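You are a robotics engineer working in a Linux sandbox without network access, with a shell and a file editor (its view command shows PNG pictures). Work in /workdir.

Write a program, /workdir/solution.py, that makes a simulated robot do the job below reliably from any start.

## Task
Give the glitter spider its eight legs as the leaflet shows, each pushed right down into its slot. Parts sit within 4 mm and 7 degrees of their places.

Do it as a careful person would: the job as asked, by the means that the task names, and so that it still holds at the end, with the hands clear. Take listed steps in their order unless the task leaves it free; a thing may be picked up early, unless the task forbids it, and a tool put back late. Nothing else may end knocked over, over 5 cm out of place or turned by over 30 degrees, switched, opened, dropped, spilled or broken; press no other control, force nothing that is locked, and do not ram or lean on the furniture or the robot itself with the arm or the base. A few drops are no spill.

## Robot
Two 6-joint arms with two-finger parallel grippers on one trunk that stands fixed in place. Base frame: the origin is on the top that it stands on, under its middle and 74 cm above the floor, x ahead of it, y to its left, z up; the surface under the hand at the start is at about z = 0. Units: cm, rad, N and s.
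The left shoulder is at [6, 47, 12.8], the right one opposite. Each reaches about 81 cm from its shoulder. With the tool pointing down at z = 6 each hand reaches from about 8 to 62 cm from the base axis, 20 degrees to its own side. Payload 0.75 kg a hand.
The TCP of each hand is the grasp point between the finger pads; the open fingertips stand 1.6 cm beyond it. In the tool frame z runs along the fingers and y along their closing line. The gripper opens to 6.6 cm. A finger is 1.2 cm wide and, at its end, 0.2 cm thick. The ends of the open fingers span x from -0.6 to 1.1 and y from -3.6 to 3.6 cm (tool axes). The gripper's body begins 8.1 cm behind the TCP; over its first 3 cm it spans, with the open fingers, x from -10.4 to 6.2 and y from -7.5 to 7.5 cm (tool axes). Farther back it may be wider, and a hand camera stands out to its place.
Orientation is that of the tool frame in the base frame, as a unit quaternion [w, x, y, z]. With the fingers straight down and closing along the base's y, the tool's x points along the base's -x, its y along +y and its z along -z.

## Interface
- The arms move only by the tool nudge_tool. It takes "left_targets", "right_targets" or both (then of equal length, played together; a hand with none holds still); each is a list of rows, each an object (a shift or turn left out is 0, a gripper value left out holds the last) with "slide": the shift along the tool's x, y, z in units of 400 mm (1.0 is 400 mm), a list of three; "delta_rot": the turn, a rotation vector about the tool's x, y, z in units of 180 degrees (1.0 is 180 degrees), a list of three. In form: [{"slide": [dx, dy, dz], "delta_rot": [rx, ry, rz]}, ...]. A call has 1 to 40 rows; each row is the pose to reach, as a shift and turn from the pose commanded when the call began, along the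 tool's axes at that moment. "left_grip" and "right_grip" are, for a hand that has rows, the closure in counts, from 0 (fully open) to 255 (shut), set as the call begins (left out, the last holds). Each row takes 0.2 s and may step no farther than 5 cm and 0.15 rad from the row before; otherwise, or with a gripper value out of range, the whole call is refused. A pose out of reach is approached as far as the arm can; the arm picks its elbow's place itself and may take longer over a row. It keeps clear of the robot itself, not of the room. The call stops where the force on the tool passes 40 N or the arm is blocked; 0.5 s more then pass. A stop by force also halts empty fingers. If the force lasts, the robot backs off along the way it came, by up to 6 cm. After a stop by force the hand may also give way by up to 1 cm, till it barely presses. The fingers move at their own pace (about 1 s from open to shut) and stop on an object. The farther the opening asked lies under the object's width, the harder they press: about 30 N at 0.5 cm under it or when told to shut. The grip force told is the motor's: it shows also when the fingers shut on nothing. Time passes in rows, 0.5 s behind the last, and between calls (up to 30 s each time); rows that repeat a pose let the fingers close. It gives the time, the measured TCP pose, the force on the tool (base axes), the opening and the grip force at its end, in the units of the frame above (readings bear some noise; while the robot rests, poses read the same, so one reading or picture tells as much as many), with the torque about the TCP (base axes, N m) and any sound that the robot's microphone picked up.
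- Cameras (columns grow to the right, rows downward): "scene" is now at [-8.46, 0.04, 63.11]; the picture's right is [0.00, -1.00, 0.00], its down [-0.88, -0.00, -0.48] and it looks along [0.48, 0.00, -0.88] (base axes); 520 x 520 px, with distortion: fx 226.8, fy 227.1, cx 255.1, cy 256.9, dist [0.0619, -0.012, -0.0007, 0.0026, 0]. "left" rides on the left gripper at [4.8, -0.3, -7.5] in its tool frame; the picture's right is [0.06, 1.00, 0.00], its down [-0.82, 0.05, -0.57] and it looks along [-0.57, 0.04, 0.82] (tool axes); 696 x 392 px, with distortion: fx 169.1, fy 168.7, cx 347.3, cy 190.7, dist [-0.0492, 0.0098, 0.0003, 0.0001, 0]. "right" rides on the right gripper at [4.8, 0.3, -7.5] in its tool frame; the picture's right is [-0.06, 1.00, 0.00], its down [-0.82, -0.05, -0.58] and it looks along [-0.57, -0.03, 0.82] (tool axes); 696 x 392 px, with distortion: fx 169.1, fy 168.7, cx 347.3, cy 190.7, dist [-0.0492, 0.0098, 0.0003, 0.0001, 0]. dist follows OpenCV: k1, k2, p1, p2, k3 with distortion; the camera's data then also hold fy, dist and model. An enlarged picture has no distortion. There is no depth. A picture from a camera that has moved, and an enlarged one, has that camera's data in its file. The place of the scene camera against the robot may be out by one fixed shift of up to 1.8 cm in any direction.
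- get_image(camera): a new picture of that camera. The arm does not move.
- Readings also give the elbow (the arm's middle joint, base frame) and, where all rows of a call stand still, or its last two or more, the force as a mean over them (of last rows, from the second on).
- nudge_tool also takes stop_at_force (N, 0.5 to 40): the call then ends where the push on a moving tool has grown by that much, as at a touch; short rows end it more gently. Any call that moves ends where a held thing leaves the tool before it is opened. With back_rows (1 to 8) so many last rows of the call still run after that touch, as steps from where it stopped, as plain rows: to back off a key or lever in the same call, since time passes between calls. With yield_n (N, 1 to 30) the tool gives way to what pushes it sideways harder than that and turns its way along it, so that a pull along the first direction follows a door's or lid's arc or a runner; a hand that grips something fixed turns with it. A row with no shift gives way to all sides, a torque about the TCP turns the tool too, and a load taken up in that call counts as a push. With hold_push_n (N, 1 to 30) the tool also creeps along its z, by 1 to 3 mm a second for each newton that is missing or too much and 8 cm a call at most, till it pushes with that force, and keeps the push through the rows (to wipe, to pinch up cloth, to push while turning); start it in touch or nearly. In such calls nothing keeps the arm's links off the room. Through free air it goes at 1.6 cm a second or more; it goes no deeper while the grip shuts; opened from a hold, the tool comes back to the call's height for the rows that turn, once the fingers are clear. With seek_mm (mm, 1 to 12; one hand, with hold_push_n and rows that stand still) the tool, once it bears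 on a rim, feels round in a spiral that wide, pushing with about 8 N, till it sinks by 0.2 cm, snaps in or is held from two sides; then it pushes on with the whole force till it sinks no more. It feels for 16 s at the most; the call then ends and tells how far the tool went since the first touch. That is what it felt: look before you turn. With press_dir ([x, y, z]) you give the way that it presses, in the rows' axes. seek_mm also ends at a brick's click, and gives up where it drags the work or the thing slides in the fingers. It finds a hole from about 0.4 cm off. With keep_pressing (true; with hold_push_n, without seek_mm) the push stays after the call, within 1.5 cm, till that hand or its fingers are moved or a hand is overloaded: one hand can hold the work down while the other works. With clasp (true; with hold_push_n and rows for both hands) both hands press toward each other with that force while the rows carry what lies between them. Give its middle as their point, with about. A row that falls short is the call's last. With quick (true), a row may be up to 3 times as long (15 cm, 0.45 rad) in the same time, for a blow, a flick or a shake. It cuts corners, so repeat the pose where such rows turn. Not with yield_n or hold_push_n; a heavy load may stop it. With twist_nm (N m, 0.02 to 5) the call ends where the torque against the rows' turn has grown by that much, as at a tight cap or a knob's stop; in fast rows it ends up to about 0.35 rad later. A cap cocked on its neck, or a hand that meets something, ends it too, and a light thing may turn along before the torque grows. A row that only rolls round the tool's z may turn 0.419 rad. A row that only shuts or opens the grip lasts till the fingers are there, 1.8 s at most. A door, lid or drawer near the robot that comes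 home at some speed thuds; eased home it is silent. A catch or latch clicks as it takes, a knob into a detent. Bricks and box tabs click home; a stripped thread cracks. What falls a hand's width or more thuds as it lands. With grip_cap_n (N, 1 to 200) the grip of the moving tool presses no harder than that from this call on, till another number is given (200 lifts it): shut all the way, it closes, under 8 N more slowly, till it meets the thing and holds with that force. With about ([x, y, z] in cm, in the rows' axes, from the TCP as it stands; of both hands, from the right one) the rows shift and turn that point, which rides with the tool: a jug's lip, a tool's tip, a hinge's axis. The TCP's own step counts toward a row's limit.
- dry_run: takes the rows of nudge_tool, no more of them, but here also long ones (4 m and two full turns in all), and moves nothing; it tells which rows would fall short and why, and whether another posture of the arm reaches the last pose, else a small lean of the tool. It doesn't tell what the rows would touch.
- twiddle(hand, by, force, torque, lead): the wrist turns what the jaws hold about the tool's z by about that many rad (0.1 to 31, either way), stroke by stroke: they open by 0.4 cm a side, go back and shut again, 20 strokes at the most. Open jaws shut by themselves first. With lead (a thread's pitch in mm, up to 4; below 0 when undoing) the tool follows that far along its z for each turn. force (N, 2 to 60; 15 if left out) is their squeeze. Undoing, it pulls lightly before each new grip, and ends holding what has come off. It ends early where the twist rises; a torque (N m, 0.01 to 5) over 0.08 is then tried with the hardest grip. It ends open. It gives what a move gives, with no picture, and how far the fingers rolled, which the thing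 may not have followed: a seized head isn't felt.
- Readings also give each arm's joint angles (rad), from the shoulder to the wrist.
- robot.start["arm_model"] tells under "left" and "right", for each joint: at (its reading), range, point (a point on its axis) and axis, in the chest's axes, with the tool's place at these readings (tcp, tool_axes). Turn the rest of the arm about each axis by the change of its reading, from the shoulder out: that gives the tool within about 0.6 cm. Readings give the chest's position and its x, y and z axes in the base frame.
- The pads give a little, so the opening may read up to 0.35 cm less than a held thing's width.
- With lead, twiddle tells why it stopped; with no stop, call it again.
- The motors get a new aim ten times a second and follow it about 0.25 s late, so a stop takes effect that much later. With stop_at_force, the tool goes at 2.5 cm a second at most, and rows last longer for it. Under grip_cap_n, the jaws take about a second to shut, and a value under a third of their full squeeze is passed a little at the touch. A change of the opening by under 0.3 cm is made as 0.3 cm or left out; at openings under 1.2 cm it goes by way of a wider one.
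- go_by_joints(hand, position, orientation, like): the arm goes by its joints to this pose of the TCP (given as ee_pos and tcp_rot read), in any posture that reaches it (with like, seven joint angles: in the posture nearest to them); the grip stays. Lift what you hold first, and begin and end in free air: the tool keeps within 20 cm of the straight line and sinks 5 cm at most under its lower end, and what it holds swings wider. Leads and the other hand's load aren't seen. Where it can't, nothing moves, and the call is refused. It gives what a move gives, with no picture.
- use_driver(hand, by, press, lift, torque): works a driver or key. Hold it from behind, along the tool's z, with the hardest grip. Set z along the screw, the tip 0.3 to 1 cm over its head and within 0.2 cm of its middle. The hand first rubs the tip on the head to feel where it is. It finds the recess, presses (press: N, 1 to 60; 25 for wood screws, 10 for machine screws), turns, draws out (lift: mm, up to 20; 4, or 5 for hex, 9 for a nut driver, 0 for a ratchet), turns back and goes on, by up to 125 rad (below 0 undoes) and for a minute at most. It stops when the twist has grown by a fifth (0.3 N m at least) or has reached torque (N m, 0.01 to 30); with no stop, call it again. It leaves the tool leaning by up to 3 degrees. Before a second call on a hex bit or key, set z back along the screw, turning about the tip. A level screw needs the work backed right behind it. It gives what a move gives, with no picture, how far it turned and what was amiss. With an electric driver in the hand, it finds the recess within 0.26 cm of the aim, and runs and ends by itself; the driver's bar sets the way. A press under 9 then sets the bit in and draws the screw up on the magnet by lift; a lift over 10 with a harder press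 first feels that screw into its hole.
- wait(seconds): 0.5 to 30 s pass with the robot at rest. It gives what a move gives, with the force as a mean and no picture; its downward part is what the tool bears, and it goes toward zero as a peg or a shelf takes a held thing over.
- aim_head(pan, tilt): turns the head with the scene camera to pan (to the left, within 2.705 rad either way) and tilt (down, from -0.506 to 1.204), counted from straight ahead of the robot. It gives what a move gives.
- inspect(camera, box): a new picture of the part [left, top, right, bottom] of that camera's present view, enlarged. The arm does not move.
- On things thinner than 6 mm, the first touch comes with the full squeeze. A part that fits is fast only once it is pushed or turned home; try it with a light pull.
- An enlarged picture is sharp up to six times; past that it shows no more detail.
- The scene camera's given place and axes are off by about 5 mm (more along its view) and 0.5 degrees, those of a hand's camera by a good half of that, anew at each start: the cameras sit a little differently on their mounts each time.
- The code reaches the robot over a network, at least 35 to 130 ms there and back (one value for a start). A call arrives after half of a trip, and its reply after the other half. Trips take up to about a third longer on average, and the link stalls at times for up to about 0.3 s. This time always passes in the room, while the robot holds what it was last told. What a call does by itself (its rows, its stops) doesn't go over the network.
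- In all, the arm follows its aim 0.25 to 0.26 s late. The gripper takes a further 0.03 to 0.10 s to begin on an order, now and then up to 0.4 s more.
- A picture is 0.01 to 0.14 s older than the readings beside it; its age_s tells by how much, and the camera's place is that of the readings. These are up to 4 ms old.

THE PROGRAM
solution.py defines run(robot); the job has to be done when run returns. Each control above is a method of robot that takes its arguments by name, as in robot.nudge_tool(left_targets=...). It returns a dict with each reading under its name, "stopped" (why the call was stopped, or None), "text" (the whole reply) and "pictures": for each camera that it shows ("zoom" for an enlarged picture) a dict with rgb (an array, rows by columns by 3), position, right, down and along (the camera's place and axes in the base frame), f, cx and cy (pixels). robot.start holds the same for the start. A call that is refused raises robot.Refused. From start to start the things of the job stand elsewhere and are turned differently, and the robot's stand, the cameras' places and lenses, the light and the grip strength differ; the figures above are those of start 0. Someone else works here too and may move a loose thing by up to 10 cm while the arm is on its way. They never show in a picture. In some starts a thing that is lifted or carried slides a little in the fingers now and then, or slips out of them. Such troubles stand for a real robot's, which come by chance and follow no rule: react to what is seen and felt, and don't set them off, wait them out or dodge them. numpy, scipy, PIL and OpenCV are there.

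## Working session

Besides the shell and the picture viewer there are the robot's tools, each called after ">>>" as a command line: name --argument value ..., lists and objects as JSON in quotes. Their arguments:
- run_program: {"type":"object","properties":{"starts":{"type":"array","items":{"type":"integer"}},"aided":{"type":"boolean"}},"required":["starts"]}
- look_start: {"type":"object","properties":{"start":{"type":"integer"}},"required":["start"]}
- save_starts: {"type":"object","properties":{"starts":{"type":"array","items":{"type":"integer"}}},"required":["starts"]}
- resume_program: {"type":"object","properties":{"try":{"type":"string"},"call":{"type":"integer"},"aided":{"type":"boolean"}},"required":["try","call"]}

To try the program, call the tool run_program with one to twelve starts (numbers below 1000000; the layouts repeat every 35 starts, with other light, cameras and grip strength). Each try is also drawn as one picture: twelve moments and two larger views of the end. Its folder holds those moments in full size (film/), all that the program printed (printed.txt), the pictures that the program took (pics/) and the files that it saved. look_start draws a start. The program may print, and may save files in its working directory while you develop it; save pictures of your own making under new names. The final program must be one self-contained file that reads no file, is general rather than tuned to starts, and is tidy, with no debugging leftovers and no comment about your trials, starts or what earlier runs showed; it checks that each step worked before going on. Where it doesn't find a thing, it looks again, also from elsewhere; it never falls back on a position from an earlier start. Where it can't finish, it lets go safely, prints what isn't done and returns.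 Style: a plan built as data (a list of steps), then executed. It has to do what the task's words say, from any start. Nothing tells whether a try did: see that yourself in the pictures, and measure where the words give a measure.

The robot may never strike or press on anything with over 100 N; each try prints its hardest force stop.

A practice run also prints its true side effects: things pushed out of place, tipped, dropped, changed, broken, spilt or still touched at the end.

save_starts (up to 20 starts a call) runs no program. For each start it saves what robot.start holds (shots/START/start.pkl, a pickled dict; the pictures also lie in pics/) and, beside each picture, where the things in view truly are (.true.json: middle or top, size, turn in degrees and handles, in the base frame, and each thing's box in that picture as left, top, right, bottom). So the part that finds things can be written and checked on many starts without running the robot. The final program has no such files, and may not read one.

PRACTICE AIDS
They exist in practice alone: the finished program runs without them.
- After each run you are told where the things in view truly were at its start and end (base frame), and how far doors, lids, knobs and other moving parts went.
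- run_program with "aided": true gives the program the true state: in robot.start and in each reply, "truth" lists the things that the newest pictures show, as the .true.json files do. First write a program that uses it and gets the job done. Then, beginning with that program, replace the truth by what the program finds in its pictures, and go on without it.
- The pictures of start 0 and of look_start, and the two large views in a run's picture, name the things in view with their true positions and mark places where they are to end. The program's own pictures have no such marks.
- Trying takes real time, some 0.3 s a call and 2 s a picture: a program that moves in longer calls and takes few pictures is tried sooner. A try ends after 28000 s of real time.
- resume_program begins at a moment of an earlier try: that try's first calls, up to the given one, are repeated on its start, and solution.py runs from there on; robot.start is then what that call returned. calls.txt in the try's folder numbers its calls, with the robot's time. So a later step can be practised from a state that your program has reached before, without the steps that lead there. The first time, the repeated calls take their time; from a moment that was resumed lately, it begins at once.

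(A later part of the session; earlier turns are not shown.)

```bash
cd /workdir && wc -l src/*.py && cat src/1_kit.py
```

```text
  134 src/1_kit.py
  450 src/2_see.py
  135 src/3_room.py
  189 src/4_arm.py
  475 src/5_job.py
    8 src/build.py
   40 src/dbg.py
 1431 total
"""Gives the glitter spider its eight legs, in the order of the leaflet.

The scene camera finds the body and the legs. The body is slid to where both arms can work on it,
and each arm learns its own errors by looking at the slots. Each leg is then drawn from its board,
steered into its slot by the hand's camera, pushed home and checked. Units: cm, rad, N.
"""
import contextlib
import itertools
from collections import namedtuple

import cv2
import numpy as np
from scipy.optimize import least_squares
from scipy.spatial.transform import Rotation

DEG = np.pi / 180

# ---------------------------------------------------------------------------------------- the kit

# Body frame: the middle of the slotted top, x toward the head.
BODY_TOP, BODY_RADIUS = 3.0, 4.7
SLOT_RING, SLOT_LENGTH, SLOT_WIDTH = 3.03, 1.7, 0.9
HEAD, HEAD_RADIUS = np.array([6.35, 0, -0.8]), 2.25
TAIL, TAIL_RADIUS = np.array([-8.7, 0, 0.5]), 4.4

# Each slot's bearing from the head, the leg that the leaflet gives it (long is purple, short orange), and
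# the place (x, z) on that leg's thigh for the tool: as low as the leg's neighbour leaves room for the fingers.
Slot = namedtuple("Slot", "name bearing kind thigh")
SLOTS = [Slot(f"{row} {side}", sign * bearing * DEG, kind, thigh)
         for row, bearing, kind, thigh in (("rear", 140, "long", (.85, 4.0)), ("third", 107, "short", (1.65, 5.3)),
                                           ("second", 73, "short", (1.2, 4.5)), ("front", 40, "long", (1.05, 4.6)))
         for side, sign in (("left", 1), ("right", -1))]

# Leg frame: on the tab's axis at the underside of the collar, x toward the foot, z up.
LEG_THICKNESS, TAB_DEPTH, BOARD_TOP = 0.8, 2.0, 4.2
ROOT = [(-.98, .9), (-.98, 0), (-.8, 0), (-.8, -1.8), (-.7, -2), (.7, -2), (.8, -1.8), (.8, 0), (1.2, 0), (1.2, .9)]
OUTLINE = {
    "long": np.array(ROOT + [(.96, .9), (2.04, 4.39), (4.94, 6.75), (8.29, 3.28), (10.82, -2.72), (11.1, -2.96),
                             (11.5, -2.85), (11.55, -2.45), (9.31, 3.89), (5.51, 8.41), (5.17, 8.6), (4.78, 8.59),
                             (4.4, 8.32), (.76, 5.22), (-.7, .9)]),
    "short": np.array(ROOT + [(.99, .9), (1.84, 3.13), (3.95, 4.59), (6.5, 2.24), (8.45, -2.75), (8.72, -2.97),
                              (9.1, -2.9), (9.17, -2.46), (7.56, 2.86), (4.55, 6.2), (4.18, 6.39), (3.75, 6.34),
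                              (3.41, 6.09), (.61, 4.05), (-.7, .9)]),
}
SPINE = {"long": np.array([(0, .45), (1.4, 4.8), (4.97, 7.7), (8.8, 3.6), (11.1, -2.4)]),
         "short": np.array([(0, .45), (1.22, 3.6), (3.98, 5.5), (7.03, 2.55), (8.75, -2.4)])}

# A leg somewhere in the room.
Leg = namedtuple("Leg", "kind pose")


# ------------------------------------------------------------------------------------------ poses

def pose(rotation=np.eye(3), position=(0, 0, 0)):
    matrix = np.eye(4)
    matrix[:3, :3], matrix[:3, 3] = rotation, position
    return matrix


def level(x=0.0, y=0.0, z=0.0, yaw=0.0):
    c, s = np.cos(yaw), np.sin(yaw)
    return pose([[c, -s, 0], [s, c, 0], [0, 0, 1]], (x, y, z))


def from_twist(twist):
    """The pose with this shift (three numbers) and rotation vector (three more)."""
    return pose(Rotation.from_rotvec(twist[3:]).as_matrix(), twist[:3])


def inverse(frame):
    return pose(frame[:3, :3].T, -frame[:3, :3].T @ frame[:3, 3])


def offset(frame, other):
    """The twist that leads from one pose to the other, in the axes of the first."""
    between = inverse(frame) @ other
    return np.r_[between[:3, 3], Rotation.from_matrix(between[:3, :3]).as_rotvec()]


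def place(frame, points):
    return np.asarray(points, float) @ frame[:3, :3].T + frame[:3, 3]


def heading(frame):
    return np.arctan2(frame[1, 0], frame[0, 0])


def wrap(angle):
    return (angle + np.pi) % (2 * np.pi) - np.pi


def raised(frame, height):
    return level(z=height) @ frame


def hand(x, y, z, yaw):
    """A tool that points down, with its camera looking along the yaw."""
    return level(x, y, z, yaw) @ np.diag([-1.0, 1, -1, 1])


def pitched(angle, point=(0, 0, 0)):
    """A turn about the y axis through a point; it takes a leg's foot down."""
    return level(*point) @ from_twist((0, 0, 0, 0, angle, 0)) @ inverse(level(*point))


def seat(slot):
    """A seated leg's pose in the body frame."""
    return level(yaw=slot.bearing) @ level(SLOT_RING)


def thigh_hold(slot):
    """The tool on the thigh of the leg for this slot, in the leg's frame."""
    return hand(slot.thigh[0], 0, slot.thigh[1], 0)


def upright(profile, y=0.0):
    """Points (x, z) of a leg's side view as points of the leg frame."""
    return np.c_[profile[:, 0], np.full(len(profile), y), profile[:, 1]]


def ring(radius, bearings, z=0.0):
    return np.c_[radius * np.cos(bearings), radius * np.sin(bearings), np.full(len(bearings), z)]


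def corners(middle, half):
    return np.array(middle) + np.array(list(itertools.product((-1, 1), repeat=3))) * half


def along(line, count):
    """Evenly spaced points on a polyline."""
    run = np.r_[0, np.cumsum(np.linalg.norm(np.diff(line, axis=0), axis=1))]
    return np.stack([np.interp(np.linspace(0, run[-1], count), run, column) for column in line.T], 1)
```

```bash
cd /workdir && cat src/2_see.py
```

```text
# --------------------------------------------------------------------------------------- pictures

def ramp(value, low, high):
    return np.clip((value - low) / (high - low), 0, 1)


def shade(rgb, name):
    """How much (0 to 1) balanced colours look "long" or "short" (a leg's), "plain" (neither), "wood" or "dark"."""
    r, g, b = rgb[..., 0], rgb[..., 1], rgb[..., 2]
    red, warm, blue = (r - g) / (r + g + 12), (r - b) / (r + b + 12), (b - g) / (b + g + 12)
    if name == "long":
        return ramp(blue, .08, .17) * ramp(red, .01, .06)
    if name == "short":
        return ramp(red - .28 * warm, .065, .105) * ramp(warm, .12, .22) * ramp(red, .13, .19)
    plain = (1 - shade(rgb, "long")) * (1 - shade(rgb, "short"))
    if name == "wood":
        return plain * ramp(warm, .08, .16)
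    return plain * ramp(rgb.mean(-1), 95, 70) if name == "dark" else plain


def sample(image, pixels):
    pixels = np.float32(pixels)
    return cv2.remap(image, pixels[..., 0], pixels[..., 1], cv2.INTER_LINEAR, borderMode=cv2.BORDER_REPLICATE)


class View:
    """A picture with its camera's lens and pose."""

    def __init__(self, picture, gain=1.0):
        self.rgb = np.float32(picture["rgb"] * np.float32(gain))
        self.size = np.array(self.rgb.shape[1::-1])
        self.focal = np.array([picture["f"], picture.get("fy", picture["f"])])
        self.centre = np.array([picture["cx"], picture["cy"]])
        self.lens = np.zeros(5) if picture.get("dist") is None else np.array(picture["dist"], float)
        u, _, v = np.linalg.svd(np.array([picture["right"], picture["down"], picture["along"]], float).T)
        self.pose = pose(u @ v, picture["position"])
        self.shades = {}

    def pixels(self, points):
        local = place(inverse(self.pose), points)
        depth = np.maximum(local[..., 2], 1e-3)
        x, y = local[..., 0] / depth, local[..., 1] / depth
        k1, k2, p1, p2, k3 = self.lens
        r2 = np.minimum(x * x + y * y, 8)
        swell = 1 + r2 * (k1 + r2 * (k2 + r2 * k3))
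        return np.stack([x * swell + 2 * p1 * x * y + p2 * (r2 + 2 * x * x),
                         y * swell + 2 * p2 * x * y + p1 * (r2 + 2 * y * y)], -1) * self.focal + self.centre

    def holds(self, pixels, margin=0.0):
        return ((pixels >= margin) & (pixels <= self.size - 1 - margin)).all(-1)

    def shade(self, name):
        if name not in self.shades:
            self.shades[name] = np.float32(shade(cv2.GaussianBlur(self.rgb, (0, 0), 0.8), name))
        return self.shades[name]

    def layer(self, name, cells, cell):
        """A shade on a level grid of cells; "hole" is what is narrow and much darker than its surroundings."""
        pixels = self.pixels(cells)
        if name != "hole":
            return sample(self.shade(name), pixels) * self.holds(pixels)
        grey = sample(self.rgb.mean(2), pixels) + 5
        surroundings = cv2.morphologyEx(grey, cv2.MORPH_CLOSE, np.ones((2 * int(.8 / cell) + 1,) * 2))
        return np.float32(ramp(grey / surroundings, .75, .55)) * self.layer("plain", cells, cell)

    def box(self, points, margin=0):
        pixels = self.pixels(points)
        low = np.clip(pixels.min(0) - margin, 0, self.size - 20)
        return [int(value) for value in (*low, *np.clip(pixels.max(0) + margin, low + 20, self.size))]

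    def white_balance(self):
        """The gains that turn the table a neutral grey."""
        pixels = self.pixels(grid((8, 42), (-16, 16), 1.0))
        shown = self.holds(pixels)
        colours = sample(self.rgb, pixels)[shown] if shown.sum() > 100 else self.rgb.reshape(-1, 3)
        light = colours.sum(1)
        return 160 / np.median(colours[light >= np.median(light)], 0)


def grid(xs, ys, cell):
    x, y = np.meshgrid(np.arange(xs[0], xs[1], cell), np.arange(ys[0], ys[1], cell), indexing="ij")
    return np.stack([x, y, 0 * x], -1)


# ---------------------------------------------------------------------------------- coarse search

def scan(views, marks, stances, xs, ys, cell, most=1):
    """The best (score, pose) of a thing that may stand in any of the stances anywhere over xs by ys.

    Marks are (points of the thing, shade, weight): each should show that shade, or not, if the weight is negative.
    """
    pad = int(max(np.linalg.norm(points, axis=1).max() for points, _, _ in marks) / cell) + 2
    cells = grid((xs[0] - pad * cell, xs[1] + pad * cell), (ys[0] - pad * cell, ys[1] + pad * cell), cell)
    rows, columns = cells.shape[0] - 2 * pad, cells.shape[1] - 2 * pad
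    layers = {}

    def layer(name, storey):
        if (name, storey) not in layers:
            layers[name, storey] = np.max([view.layer(name, cells + [0, 0, storey * cell], cell) for view in views], 0)
        return layers[name, storey]

    best, which = np.full((rows, columns), -9, np.float32), np.zeros((rows, columns), int)
    for index, stance in enumerate(stances):
        score = np.zeros((rows, columns), np.float32)
        for points, name, weight in marks:
            for i, j, storey in np.rint(place(stance, points) / cell).astype(int):
                score += np.float32(weight / len(points)) * layer(name, storey)[pad + i:, pad + j:][:rows, :columns]
        score = cv2.GaussianBlur(score, (0, 0), 0.8)
        which[score > best] = index
        np.maximum(best, score, out=best)
    found = []
    for _ in range(most):
        i, j = np.unravel_index(best.argmax(), best.shape)
        found.append((float(best[i, j]), level(*cells[pad + i, pad + j]) @ stances[which[i, j]]))
        cv2.circle(best, (int(j), int(i)), int(2 / cell), -9, -1)
    return found


def leg_marks(kind):
    """The leg's colour along its middle, out to its tips, and not beyond them; another leg may hide a part."""
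    spine, foot = upright(along(SPINE[kind], 24)), SPINE[kind][-1]
    tips = np.array([(-.7, .3), (.9, .3), foot, SPINE[kind][2] + (0, .5)])
    beyond = np.array([(-1.7, 0), (-1.4, -.6), foot + (.7, -1.2), foot + (1.3, -.6)])
    return [(spine, kind, 0.7), (upright(tips), kind, 0.3), (upright(beyond), kind, -0.3),
            (spine[::2], "short" if kind == "long" else "long", 0.35)]


def body_marks(fitted):
    """The free slots in the top between the dark head and tail, and the legs that are in."""
    bearings = np.array([slot.bearing for slot in SLOTS if slot not in fitted])
    between = np.array([0, 56, 90, 123, 180, -56, -90, -123]) * DEG
    round_about = np.arange(6) * 60 * DEG
    share = 0.6 / len(SLOTS)
    marks = [(HEAD + ring(1.0, round_about), "dark", 0.2), (TAIL + ring(1.6, round_about, 2.6), "dark", 0.2),
             (np.r_[ring(3.6, between), ring(1.0, round_about)], "hole", -0.7)]
    if len(bearings):
        marks.append((np.r_[ring(SLOT_RING - .4, bearings), ring(SLOT_RING + .4, bearings)], "hole",
                      share * len(bearings)))
    return marks + [(place(seat(slot), upright(along(SPINE[slot.kind], 10))), slot.kind, share) for slot in fitted]


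# ----------------------------------------------------------------------------------- fits to edges

# Points of a model's edges, where the picture has them, the edges' normals there, and which were found.
Edges = namedtuple("Edges", "points pixels normals found")
Fit = namedtuple("Fit", "pose count share")
FLAT = 0.13  # the sine of the angle under which a leg's face loses its colour


def behind_leg(kind, eye, points):
    """Which points a leg hides from the eye, all in the leg's frame."""
    outline, ray = OUTLINE[kind], points - eye
    across = np.where(np.abs(ray[:, 1]) < 1e-9, 1e-9, ray[:, 1])
    faces = (np.array([[-1], [1]]) * (LEG_THICKNESS / 2 - .01) - eye[1]) / across
    enter = np.maximum(faces.min(0), 0)[:, None]
    leave = np.minimum(faces.max(0), 1 - .06 / np.linalg.norm(ray, axis=1))[:, None]
    side, start = np.roll(outline, -1, 0) - outline, outline - eye[[0, 2]]
    cross = ray[:, [0]] * side[:, 1] - ray[:, [2]] * side[:, 0]
    cross = np.where(np.abs(cross) < 1e-12, 1e-12, cross)
    on_ray = (start[:, 0] * side[:, 1] - start[:, 1] * side[:, 0]) / cross
    on_side = (start[:, 0] * ray[:, [2]] - start[:, 1] * ray[:, [0]]) / cross
    meets = (on_side >= 0) & (on_side < 1)
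    pierced = (meets & (on_ray > enter) & (on_ray < leave)).any(1)
    ends_inside = (meets & (on_ray > leave)).sum(1) % 2 == 1
    return (enter < leave)[:, 0] & (pierced | ends_inside)


def in_sight(view, points, legs):
    clear = np.ones(len(points), bool)
    for leg in legs:
        to_leg = inverse(leg.pose)
        clear &= ~behind_leg(leg.kind, place(to_leg, view.pose[:3, 3]), place(to_leg, points))
    return clear


def cross_sections(view, frame, points, tangents, outward, length):
    """The picture's colours on short lines across a model's edges, from inside to outside."""
    pixels = view.pixels(place(frame, points))
    tangent = view.pixels(place(frame, points + .01 * tangents)) - pixels
    tangent /= np.linalg.norm(tangent, axis=1)[:, None] + 1e-12
    normals = np.c_[-tangent[:, 1], tangent[:, 0]]
    normals[((view.pixels(place(frame, points + .01 * outward)) - pixels) * normals).sum(1) < 0] *= -1
    steps = np.arange(-length, length + .01, .25)
    lines = pixels[:, None] + steps[None, :, None] * normals[:, None]
    colours = sum(sample(view.rgb, lines + k * tangent[:, None]) for k in (-1, 0, 1)) / 3
    return pixels, normals, steps, colours


def peaks(steps, contrast, merit):
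    """For each line the place of the best edge, to a fraction of a pixel, with its index and its contrast."""
    index = np.arange(len(merit)), merit.argmax(1)
    near = np.abs(steps - steps[index[1]][:, None]) < 1.5
    weight = np.maximum(contrast - .35 * contrast[index][:, None], 0) * near + 1e-9
    return (weight * steps).sum(1) / weight.sum(1), index, contrast[index]


def body_edges(fitted, held=()):
    """Measures the rims of the free slots and of the top, where no fitted or held leg is in the way."""
    points, tangents = [], []
    slot_corners = np.array([[-1, -1, 0], [1, -1, 0], [1, 1, 0], [-1, 1, 0]]) * [SLOT_LENGTH / 2, SLOT_WIDTH / 2, 0]
    for slot in SLOTS:
        rim = place(seat(slot), slot_corners)
        for a, b, count in zip(rim, np.roll(rim, -1, 0), (10, 6, 10, 6)) if slot not in fitted else ():
            points += [a + part * (b - a) for part in np.linspace(.12, .88, count)]
            tangents += [(b - a) / np.linalg.norm(b - a)] * count
    bearings = np.r_[32:150:3, 212:330:3] * DEG
    on_rim = np.arange(len(points) + len(bearings)) >= len(points)
    points = np.array(points + list(ring(BODY_RADIUS, bearings)))
    tangents = np.array(tangents + list(ring(1, bearings + np.pi / 2)))
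    inward = np.cross([0, 0, 1], tangents)

    def measure(view, frame, reach):
        keep = view.holds(view.pixels(place(frame, points)), reach + 2)
        for aside in (.08, -.12):
            keep &= in_sight(view, place(frame, points + aside * inward), seated_legs(frame, fitted) + moved(frame, held))
        if not keep.any():
            return None
        pixels, normals, steps, colours = cross_sections(view, frame, points[keep], tangents[keep], inward[keep],
                                                         reach + 1)
        grey = colours.mean(2)
        contrast = grey[:, :-4] - grey[:, 4:]
        contrast = np.where(on_rim[keep, None], np.abs(contrast), contrast)
        shift, _, strength = peaks(steps[2:-2], contrast, contrast * np.exp(-.5 * (steps[2:-2] / reach) ** 2))
        return Edges(points[keep], pixels + shift[:, None] * normals, normals, strength > 7)

    return measure


def leg_contour(kind, eye):
    """Points on a leg's edges as seen from the eye: their tangents, outward ways and whether they bound its colour.

    A face that is seen at a flat angle mirrors its surroundings, so there the crease before it is taken instead.
    """
    outline, half = OUTLINE[kind], LEG_THICKNESS / 2
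    sides = np.roll(outline, -1, 0) - outline
    lengths = np.linalg.norm(sides, axis=1)
    normals = np.c_[sides[:, 1], -sides[:, 0]] / lengths[:, None]
    distances = np.linalg.norm(eye - upright(outline + sides / 2), axis=1)
    slants = ((eye[[0, 2]] - outline) * normals).sum(1) / distances
    facing, vague = slants > FLAT, (slants <= FLAT) & (slants * lengths > .15)
    rows = []
    for i, (corner, (dx, dz), (nx, nz)) in enumerate(zip(outline, sides, normals)):
        for y in (-half, half):
            slant = (eye[1] * np.sign(y) - half) / distances[i]
            if (slant > FLAT) != facing[i] and lengths[i] > .3:
                count = max(1, int(lengths[i] / (.125 if i < len(ROOT) else .25)))
                outward = (nx, np.sign(y), nz) if not 0 < slant <= FLAT else (0, np.sign(y), 0)
                for part in ((np.arange(count) + .5) / count * (lengths[i] - .16) + .08) / lengths[i]:
                    rows.append((corner[0] + part * dx, y, corner[1] + part * dz, -nz, 0, nx, *outward,
                                 not .01 < slant <= FLAT))
        bounds = facing[i] != facing[i - 1]
        if (bounds and not vague[i] and not vague[i - 1]) or (facing[i] and normals[i] @ normals[i - 1] < .6):
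            ox, oz = normals[i] + normals[i - 1]
            rows += [(corner[0], y, corner[1], 0, 1, 0, ox, 0, oz, bounds) for y in np.linspace(-.26, .26, 7)]
    rows = np.array(rows, float)
    return rows[:, :3], rows[:, 3:6], rows[:, 6:9], rows[:, 9] > 0


def leg_edges(kind, bare_tab=False, others=(), root_only=False):
    """Measures a leg's edges; those of its wooden tab only if that is out of any slot.

    Others are legs that may hide it, posed in its own frame.
    """

    def measure(view, frame, reach):
        eye = place(inverse(frame), view.pose[:3, 3])
        points, tangents, outward, bounds = leg_contour(kind, eye)
        on_tab = (points[:, 0] < 3) & (points[:, 2] < -.03)
        on_seam = (points[:, 0] < 3) & (np.abs(points[:, 2]) <= .03)
        keep = ~behind_leg(kind, eye, points + .01 * outward) & (bare_tab | ~on_tab)
        keep &= view.holds(view.pixels(place(frame, points)), reach + 3)
        if root_only:
            keep &= np.linalg.norm(points, axis=1) < 2
        keep &= in_sight(view, place(frame, points), moved(frame, others))
        if not keep.any():
            return None
        on_tab, on_seam, bounds = on_tab[keep], on_seam[keep], (bounds | on_tab)[keep]
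        pixels, normals, steps, colours = cross_sections(view, frame, points[keep], tangents[keep], outward[keep],
                                                         reach + 2.5)
        change, steps = colours[:, 12:-8] - colours[:, 8:-12], steps[10:-10]
        contrast = np.linalg.norm(change - change.mean(2, keepdims=True) * on_tab[:, None, None], axis=2)
        tint = np.where(on_tab[:, None], shade(colours, "wood"), shade(colours, kind))
        inner, outer = tint[:, :-20], tint[:, 20:]
        gate = np.select([on_seam[:, None], bounds[:, None]], [np.abs(inner - outer), inner * (1 - outer)], inner)
        shift, index, strength = peaks(steps, contrast, contrast * gate * np.exp(-.7 * (steps / reach) ** 2))
        found = (gate[index] > .4) & (strength > np.where(on_tab, 3, 6)) & (bounds | on_seam | (reach < 5))
        return Edges(points[keep], pixels + shift[:, None] * normals, normals, found)

    return measure


def seat_edges(slot, fitted, held=(), root_only=False):
    """Measures the leg in this slot, among the other fitted ones and a held one (posed in the body frame)."""
    others = seated_legs(np.eye(4), [other for other in fitted if other != slot]) + list(held)
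    return leg_edges(slot.kind, False, moved(inverse(seat(slot)), others), root_only)


def joined(parts):
    """Measures several parts, each a measure and a pose, as one thing."""

    def measure(view, frame, reach):
        seen = [edges._replace(points=place(where, edges.points)) for part, where in parts
                for edges in [part(view, frame @ where, reach)] if edges is not None]
        return Edges(*map(np.concatenate, zip(*seen))) if seen else None

    return measure


def spider_edges(fitted, held=(), root_only=False):
    return joined([(body_edges(fitted, held), np.eye(4))]
                  + [(seat_edges(slot, fitted, held, root_only), seat(slot)) for slot in fitted])


def fit(measure, views, guess, spread, reaches=(16, 10, 6, 4, 2.5, 2.5)):
    """Moves a model from the guess, which may be out by about the spread (a twist), till its edges match."""
    frame, stiffness = guess, np.diag(1 / np.square(spread))
    for reach in reaches:
        seen = [(view, edges) for view in views for edges in [measure(view, frame, reach)] if edges is not None]
        if not seen:
            return Fit(guess, 0, 0.0)
        found = np.concatenate([edges.found for _, edges in seen])

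        def misses(trial):
            return np.concatenate([((edges.pixels - view.pixels(place(trial, edges.points))) * edges.normals).sum(1)
                                   for view, edges in seen])

        for narrowing in (2, 3.5, 5, 6.5):
            miss = misses(frame)
            slopes = np.stack([(miss - misses(frame @ from_twist(axis * 1e-4))) / 1e-4 for axis in np.eye(6)], 1)
            weight = found / (1 + (miss * narrowing / reach) ** 2) / (.24 * reach) ** 2
            frame = frame @ from_twist(np.linalg.solve(slopes.T @ (slopes * weight[:, None]) + stiffness,
                                                       slopes.T @ (weight * miss) - stiffness @ offset(guess, frame)))
    matched = found & (np.abs(misses(frame)) < 0.9)
    return Fit(frame, int(matched.sum()), float(matched.mean()))


def best_fit(measure, views, guesses, *arguments):
    return max((fit(measure, views, guess, *arguments) for guess in guesses), key=lambda match: match.count)


# ----------------------------------------------------------------------------------------- finders

def best_view(views, point):
    return min(views, key=lambda view: np.abs(view.pixels(point) / view.size - .5).max())


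def find_legs(views, xs, ys, known):
    """The legs that stand in a board, the clearest first, but for the known ones."""
    stances = [level(z=BOARD_TOP, yaw=yaw) for yaw in np.arange(0, 360, 3) * DEG]
    candidates = []
    for kind in OUTLINE:
        for score, guess in scan(views, leg_marks(kind), stances, xs, ys, .25, most=14):
            view = best_view(views, place(guess, (4, 0, 3)))
            if score > .6:
                match = fit(leg_edges(kind), [view], guess, (1, 1, .2, .01, .01, .2), (8, 5, 3, 2.5))
                candidates.append((match, kind, view))
    legs = []
    for match, kind, view in sorted(candidates, key=lambda candidate: -candidate[0].share):
        spine = place(match.pose, upright(along(SPINE[kind], 20)))
        eye = view.pose[:3, 3]
        unclaimed = in_sight(view, eye + 2 * (spine - eye), [leg for leg in known + legs if leg.kind == kind])
        if match.share > .45 and match.count > 40 and unclaimed.mean() > .55:
            legs.append(Leg(kind, match.pose))
    return legs


def find_body(views, xs, ys, fitted, heights=(BODY_TOP,), yaws=np.arange(0, 360, 5) * DEG, cell=.25):
    stances = [level(z=z, yaw=yaw) for z in heights for yaw in yaws]
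    return scan(views, body_marks(fitted), stances, xs, ys, cell)[0]


def around(frame, doubt):
    """The ranges of x and of y within the doubt of a pose."""
    return [(middle - doubt, middle + doubt) for middle in frame[:2, 3]]


def moved(frame, legs):
    return [Leg(leg.kind, frame @ leg.pose) for leg in legs]


def seated_legs(body, slots):
    return [Leg(slot.kind, body @ seat(slot)) for slot in slots]


def unexplained(view, kind, legs, body):
    """Where a view has this kind's colour apart from the known legs and the tail, and where these may hide it."""
    known = np.zeros(view.size[::-1], np.uint8)
    balls = [(point, 1.0) for leg in legs for point in place(leg.pose, upright(along(SPINE[leg.kind], 40)))]
    for middle, radius in balls + [(place(body, TAIL), TAIL_RADIUS + .3)] * (kind == "short"):
        rim = view.pixels(middle + ring(radius, np.arange(12) * 30 * DEG) @ view.pose[:3, :3].T)
        if view.holds(rim).any():
            cv2.fillConvexPoly(known, np.int32(rim), 1)
    coloured = view.shade(kind) > .5
    other = view.shade("short" if kind == "long" else "long") > .5
    return coloured & (known == 0), coloured & (known > 0) | other


def stray_guesses(views, kind, legs, body, most):
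    """Poses, the best first, in which a leg's middle line lies on unexplained colour in all views.

    Random poses on that colour climb toward it, while the worst are dropped and the steps get finer.
    """
    random, middle = np.random.default_rng(0), upright(SPINE[kind]).mean(0)
    spine = upright(along(SPINE[kind], 20)) - middle
    maps, seeds = [], []
    for view in views:
        loose, hidden = unexplained(view, kind, legs, body)
        cells = (grid((-10, 62), (-62, 62), .4) + np.arange(.4, 9)[:, None, None, None] * [0, 0, 1]).reshape(-1, 3)
        pixels = view.pixels(cells)
        column, row = np.int32(np.clip(np.rint(pixels), 0, view.size - 1)).T
        seeds.append(cells[view.holds(pixels) & loose[row, column]])
        maps.append((cv2.distanceTransform(np.uint8(~loose), cv2.DIST_L2, 3), hidden))
    seeds = np.concatenate(seeds)
    if not len(seeds):
        return []

    def merit(turns, places, slack):
        points = spine @ turns.transpose(0, 2, 1) + places[:, None]
        total, count = 0, 1e-6
        for view, (gaps, hidden) in zip(views, maps):
            pixels = view.pixels(points)
            column, row = np.moveaxis(np.int32(np.clip(np.rint(pixels), 0, view.size - 1)), -1, 0)
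            gap = gaps[row, column] * np.linalg.norm(points - view.pose[:3, 3], axis=2) / view.focal[0]
            total = total + view.holds(pixels) * np.maximum(1 - gap / slack, .4 * hidden[row, column])
            count = count + view.holds(pixels)
        return (total / count).mean(1) - np.maximum(-points[..., 2].min(1), 0)

    turns = Rotation.random(6000, random).as_matrix()
    places = random.choice(seeds, len(turns)) - (turns @ random.choice(spine, len(turns))[..., None])[..., 0]
    for slack, rounds, kept in ((3, 6, 1500), (2, 16, 500), (1, 30, 200), (.5, 50, 200)):
        scores = merit(turns, places, slack)
        for _ in range(rounds):
            size = slack * random.uniform(.05, .5, (len(turns), 1))
            new_turns = Rotation.from_rotvec(random.normal(size=places.shape) * size / 4).as_matrix() @ turns
            new_places = places + random.normal(size=places.shape) * size
            new_scores = merit(new_turns, new_places, slack)
            won = new_scores >= scores
            turns[won], places[won], scores[won] = new_turns[won], new_places[won], new_scores[won]
        best = np.argsort(-scores)[:kept]
        turns, places, scores = turns[best], places[best], scores[best]
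    guesses = []
    for turn, at, score in zip(turns, places, scores):
        guess = pose(turn, at) @ level(*-middle)
        if score > .5 and all(np.linalg.norm(place(guess, spine + middle) - place(other, spine + middle), axis=1).max() > 2
                              for other in guesses):
            guesses.append(guess)
    dbg("guesses", len(guesses), scores[0])  #dbg
    return guesses[:most]
```

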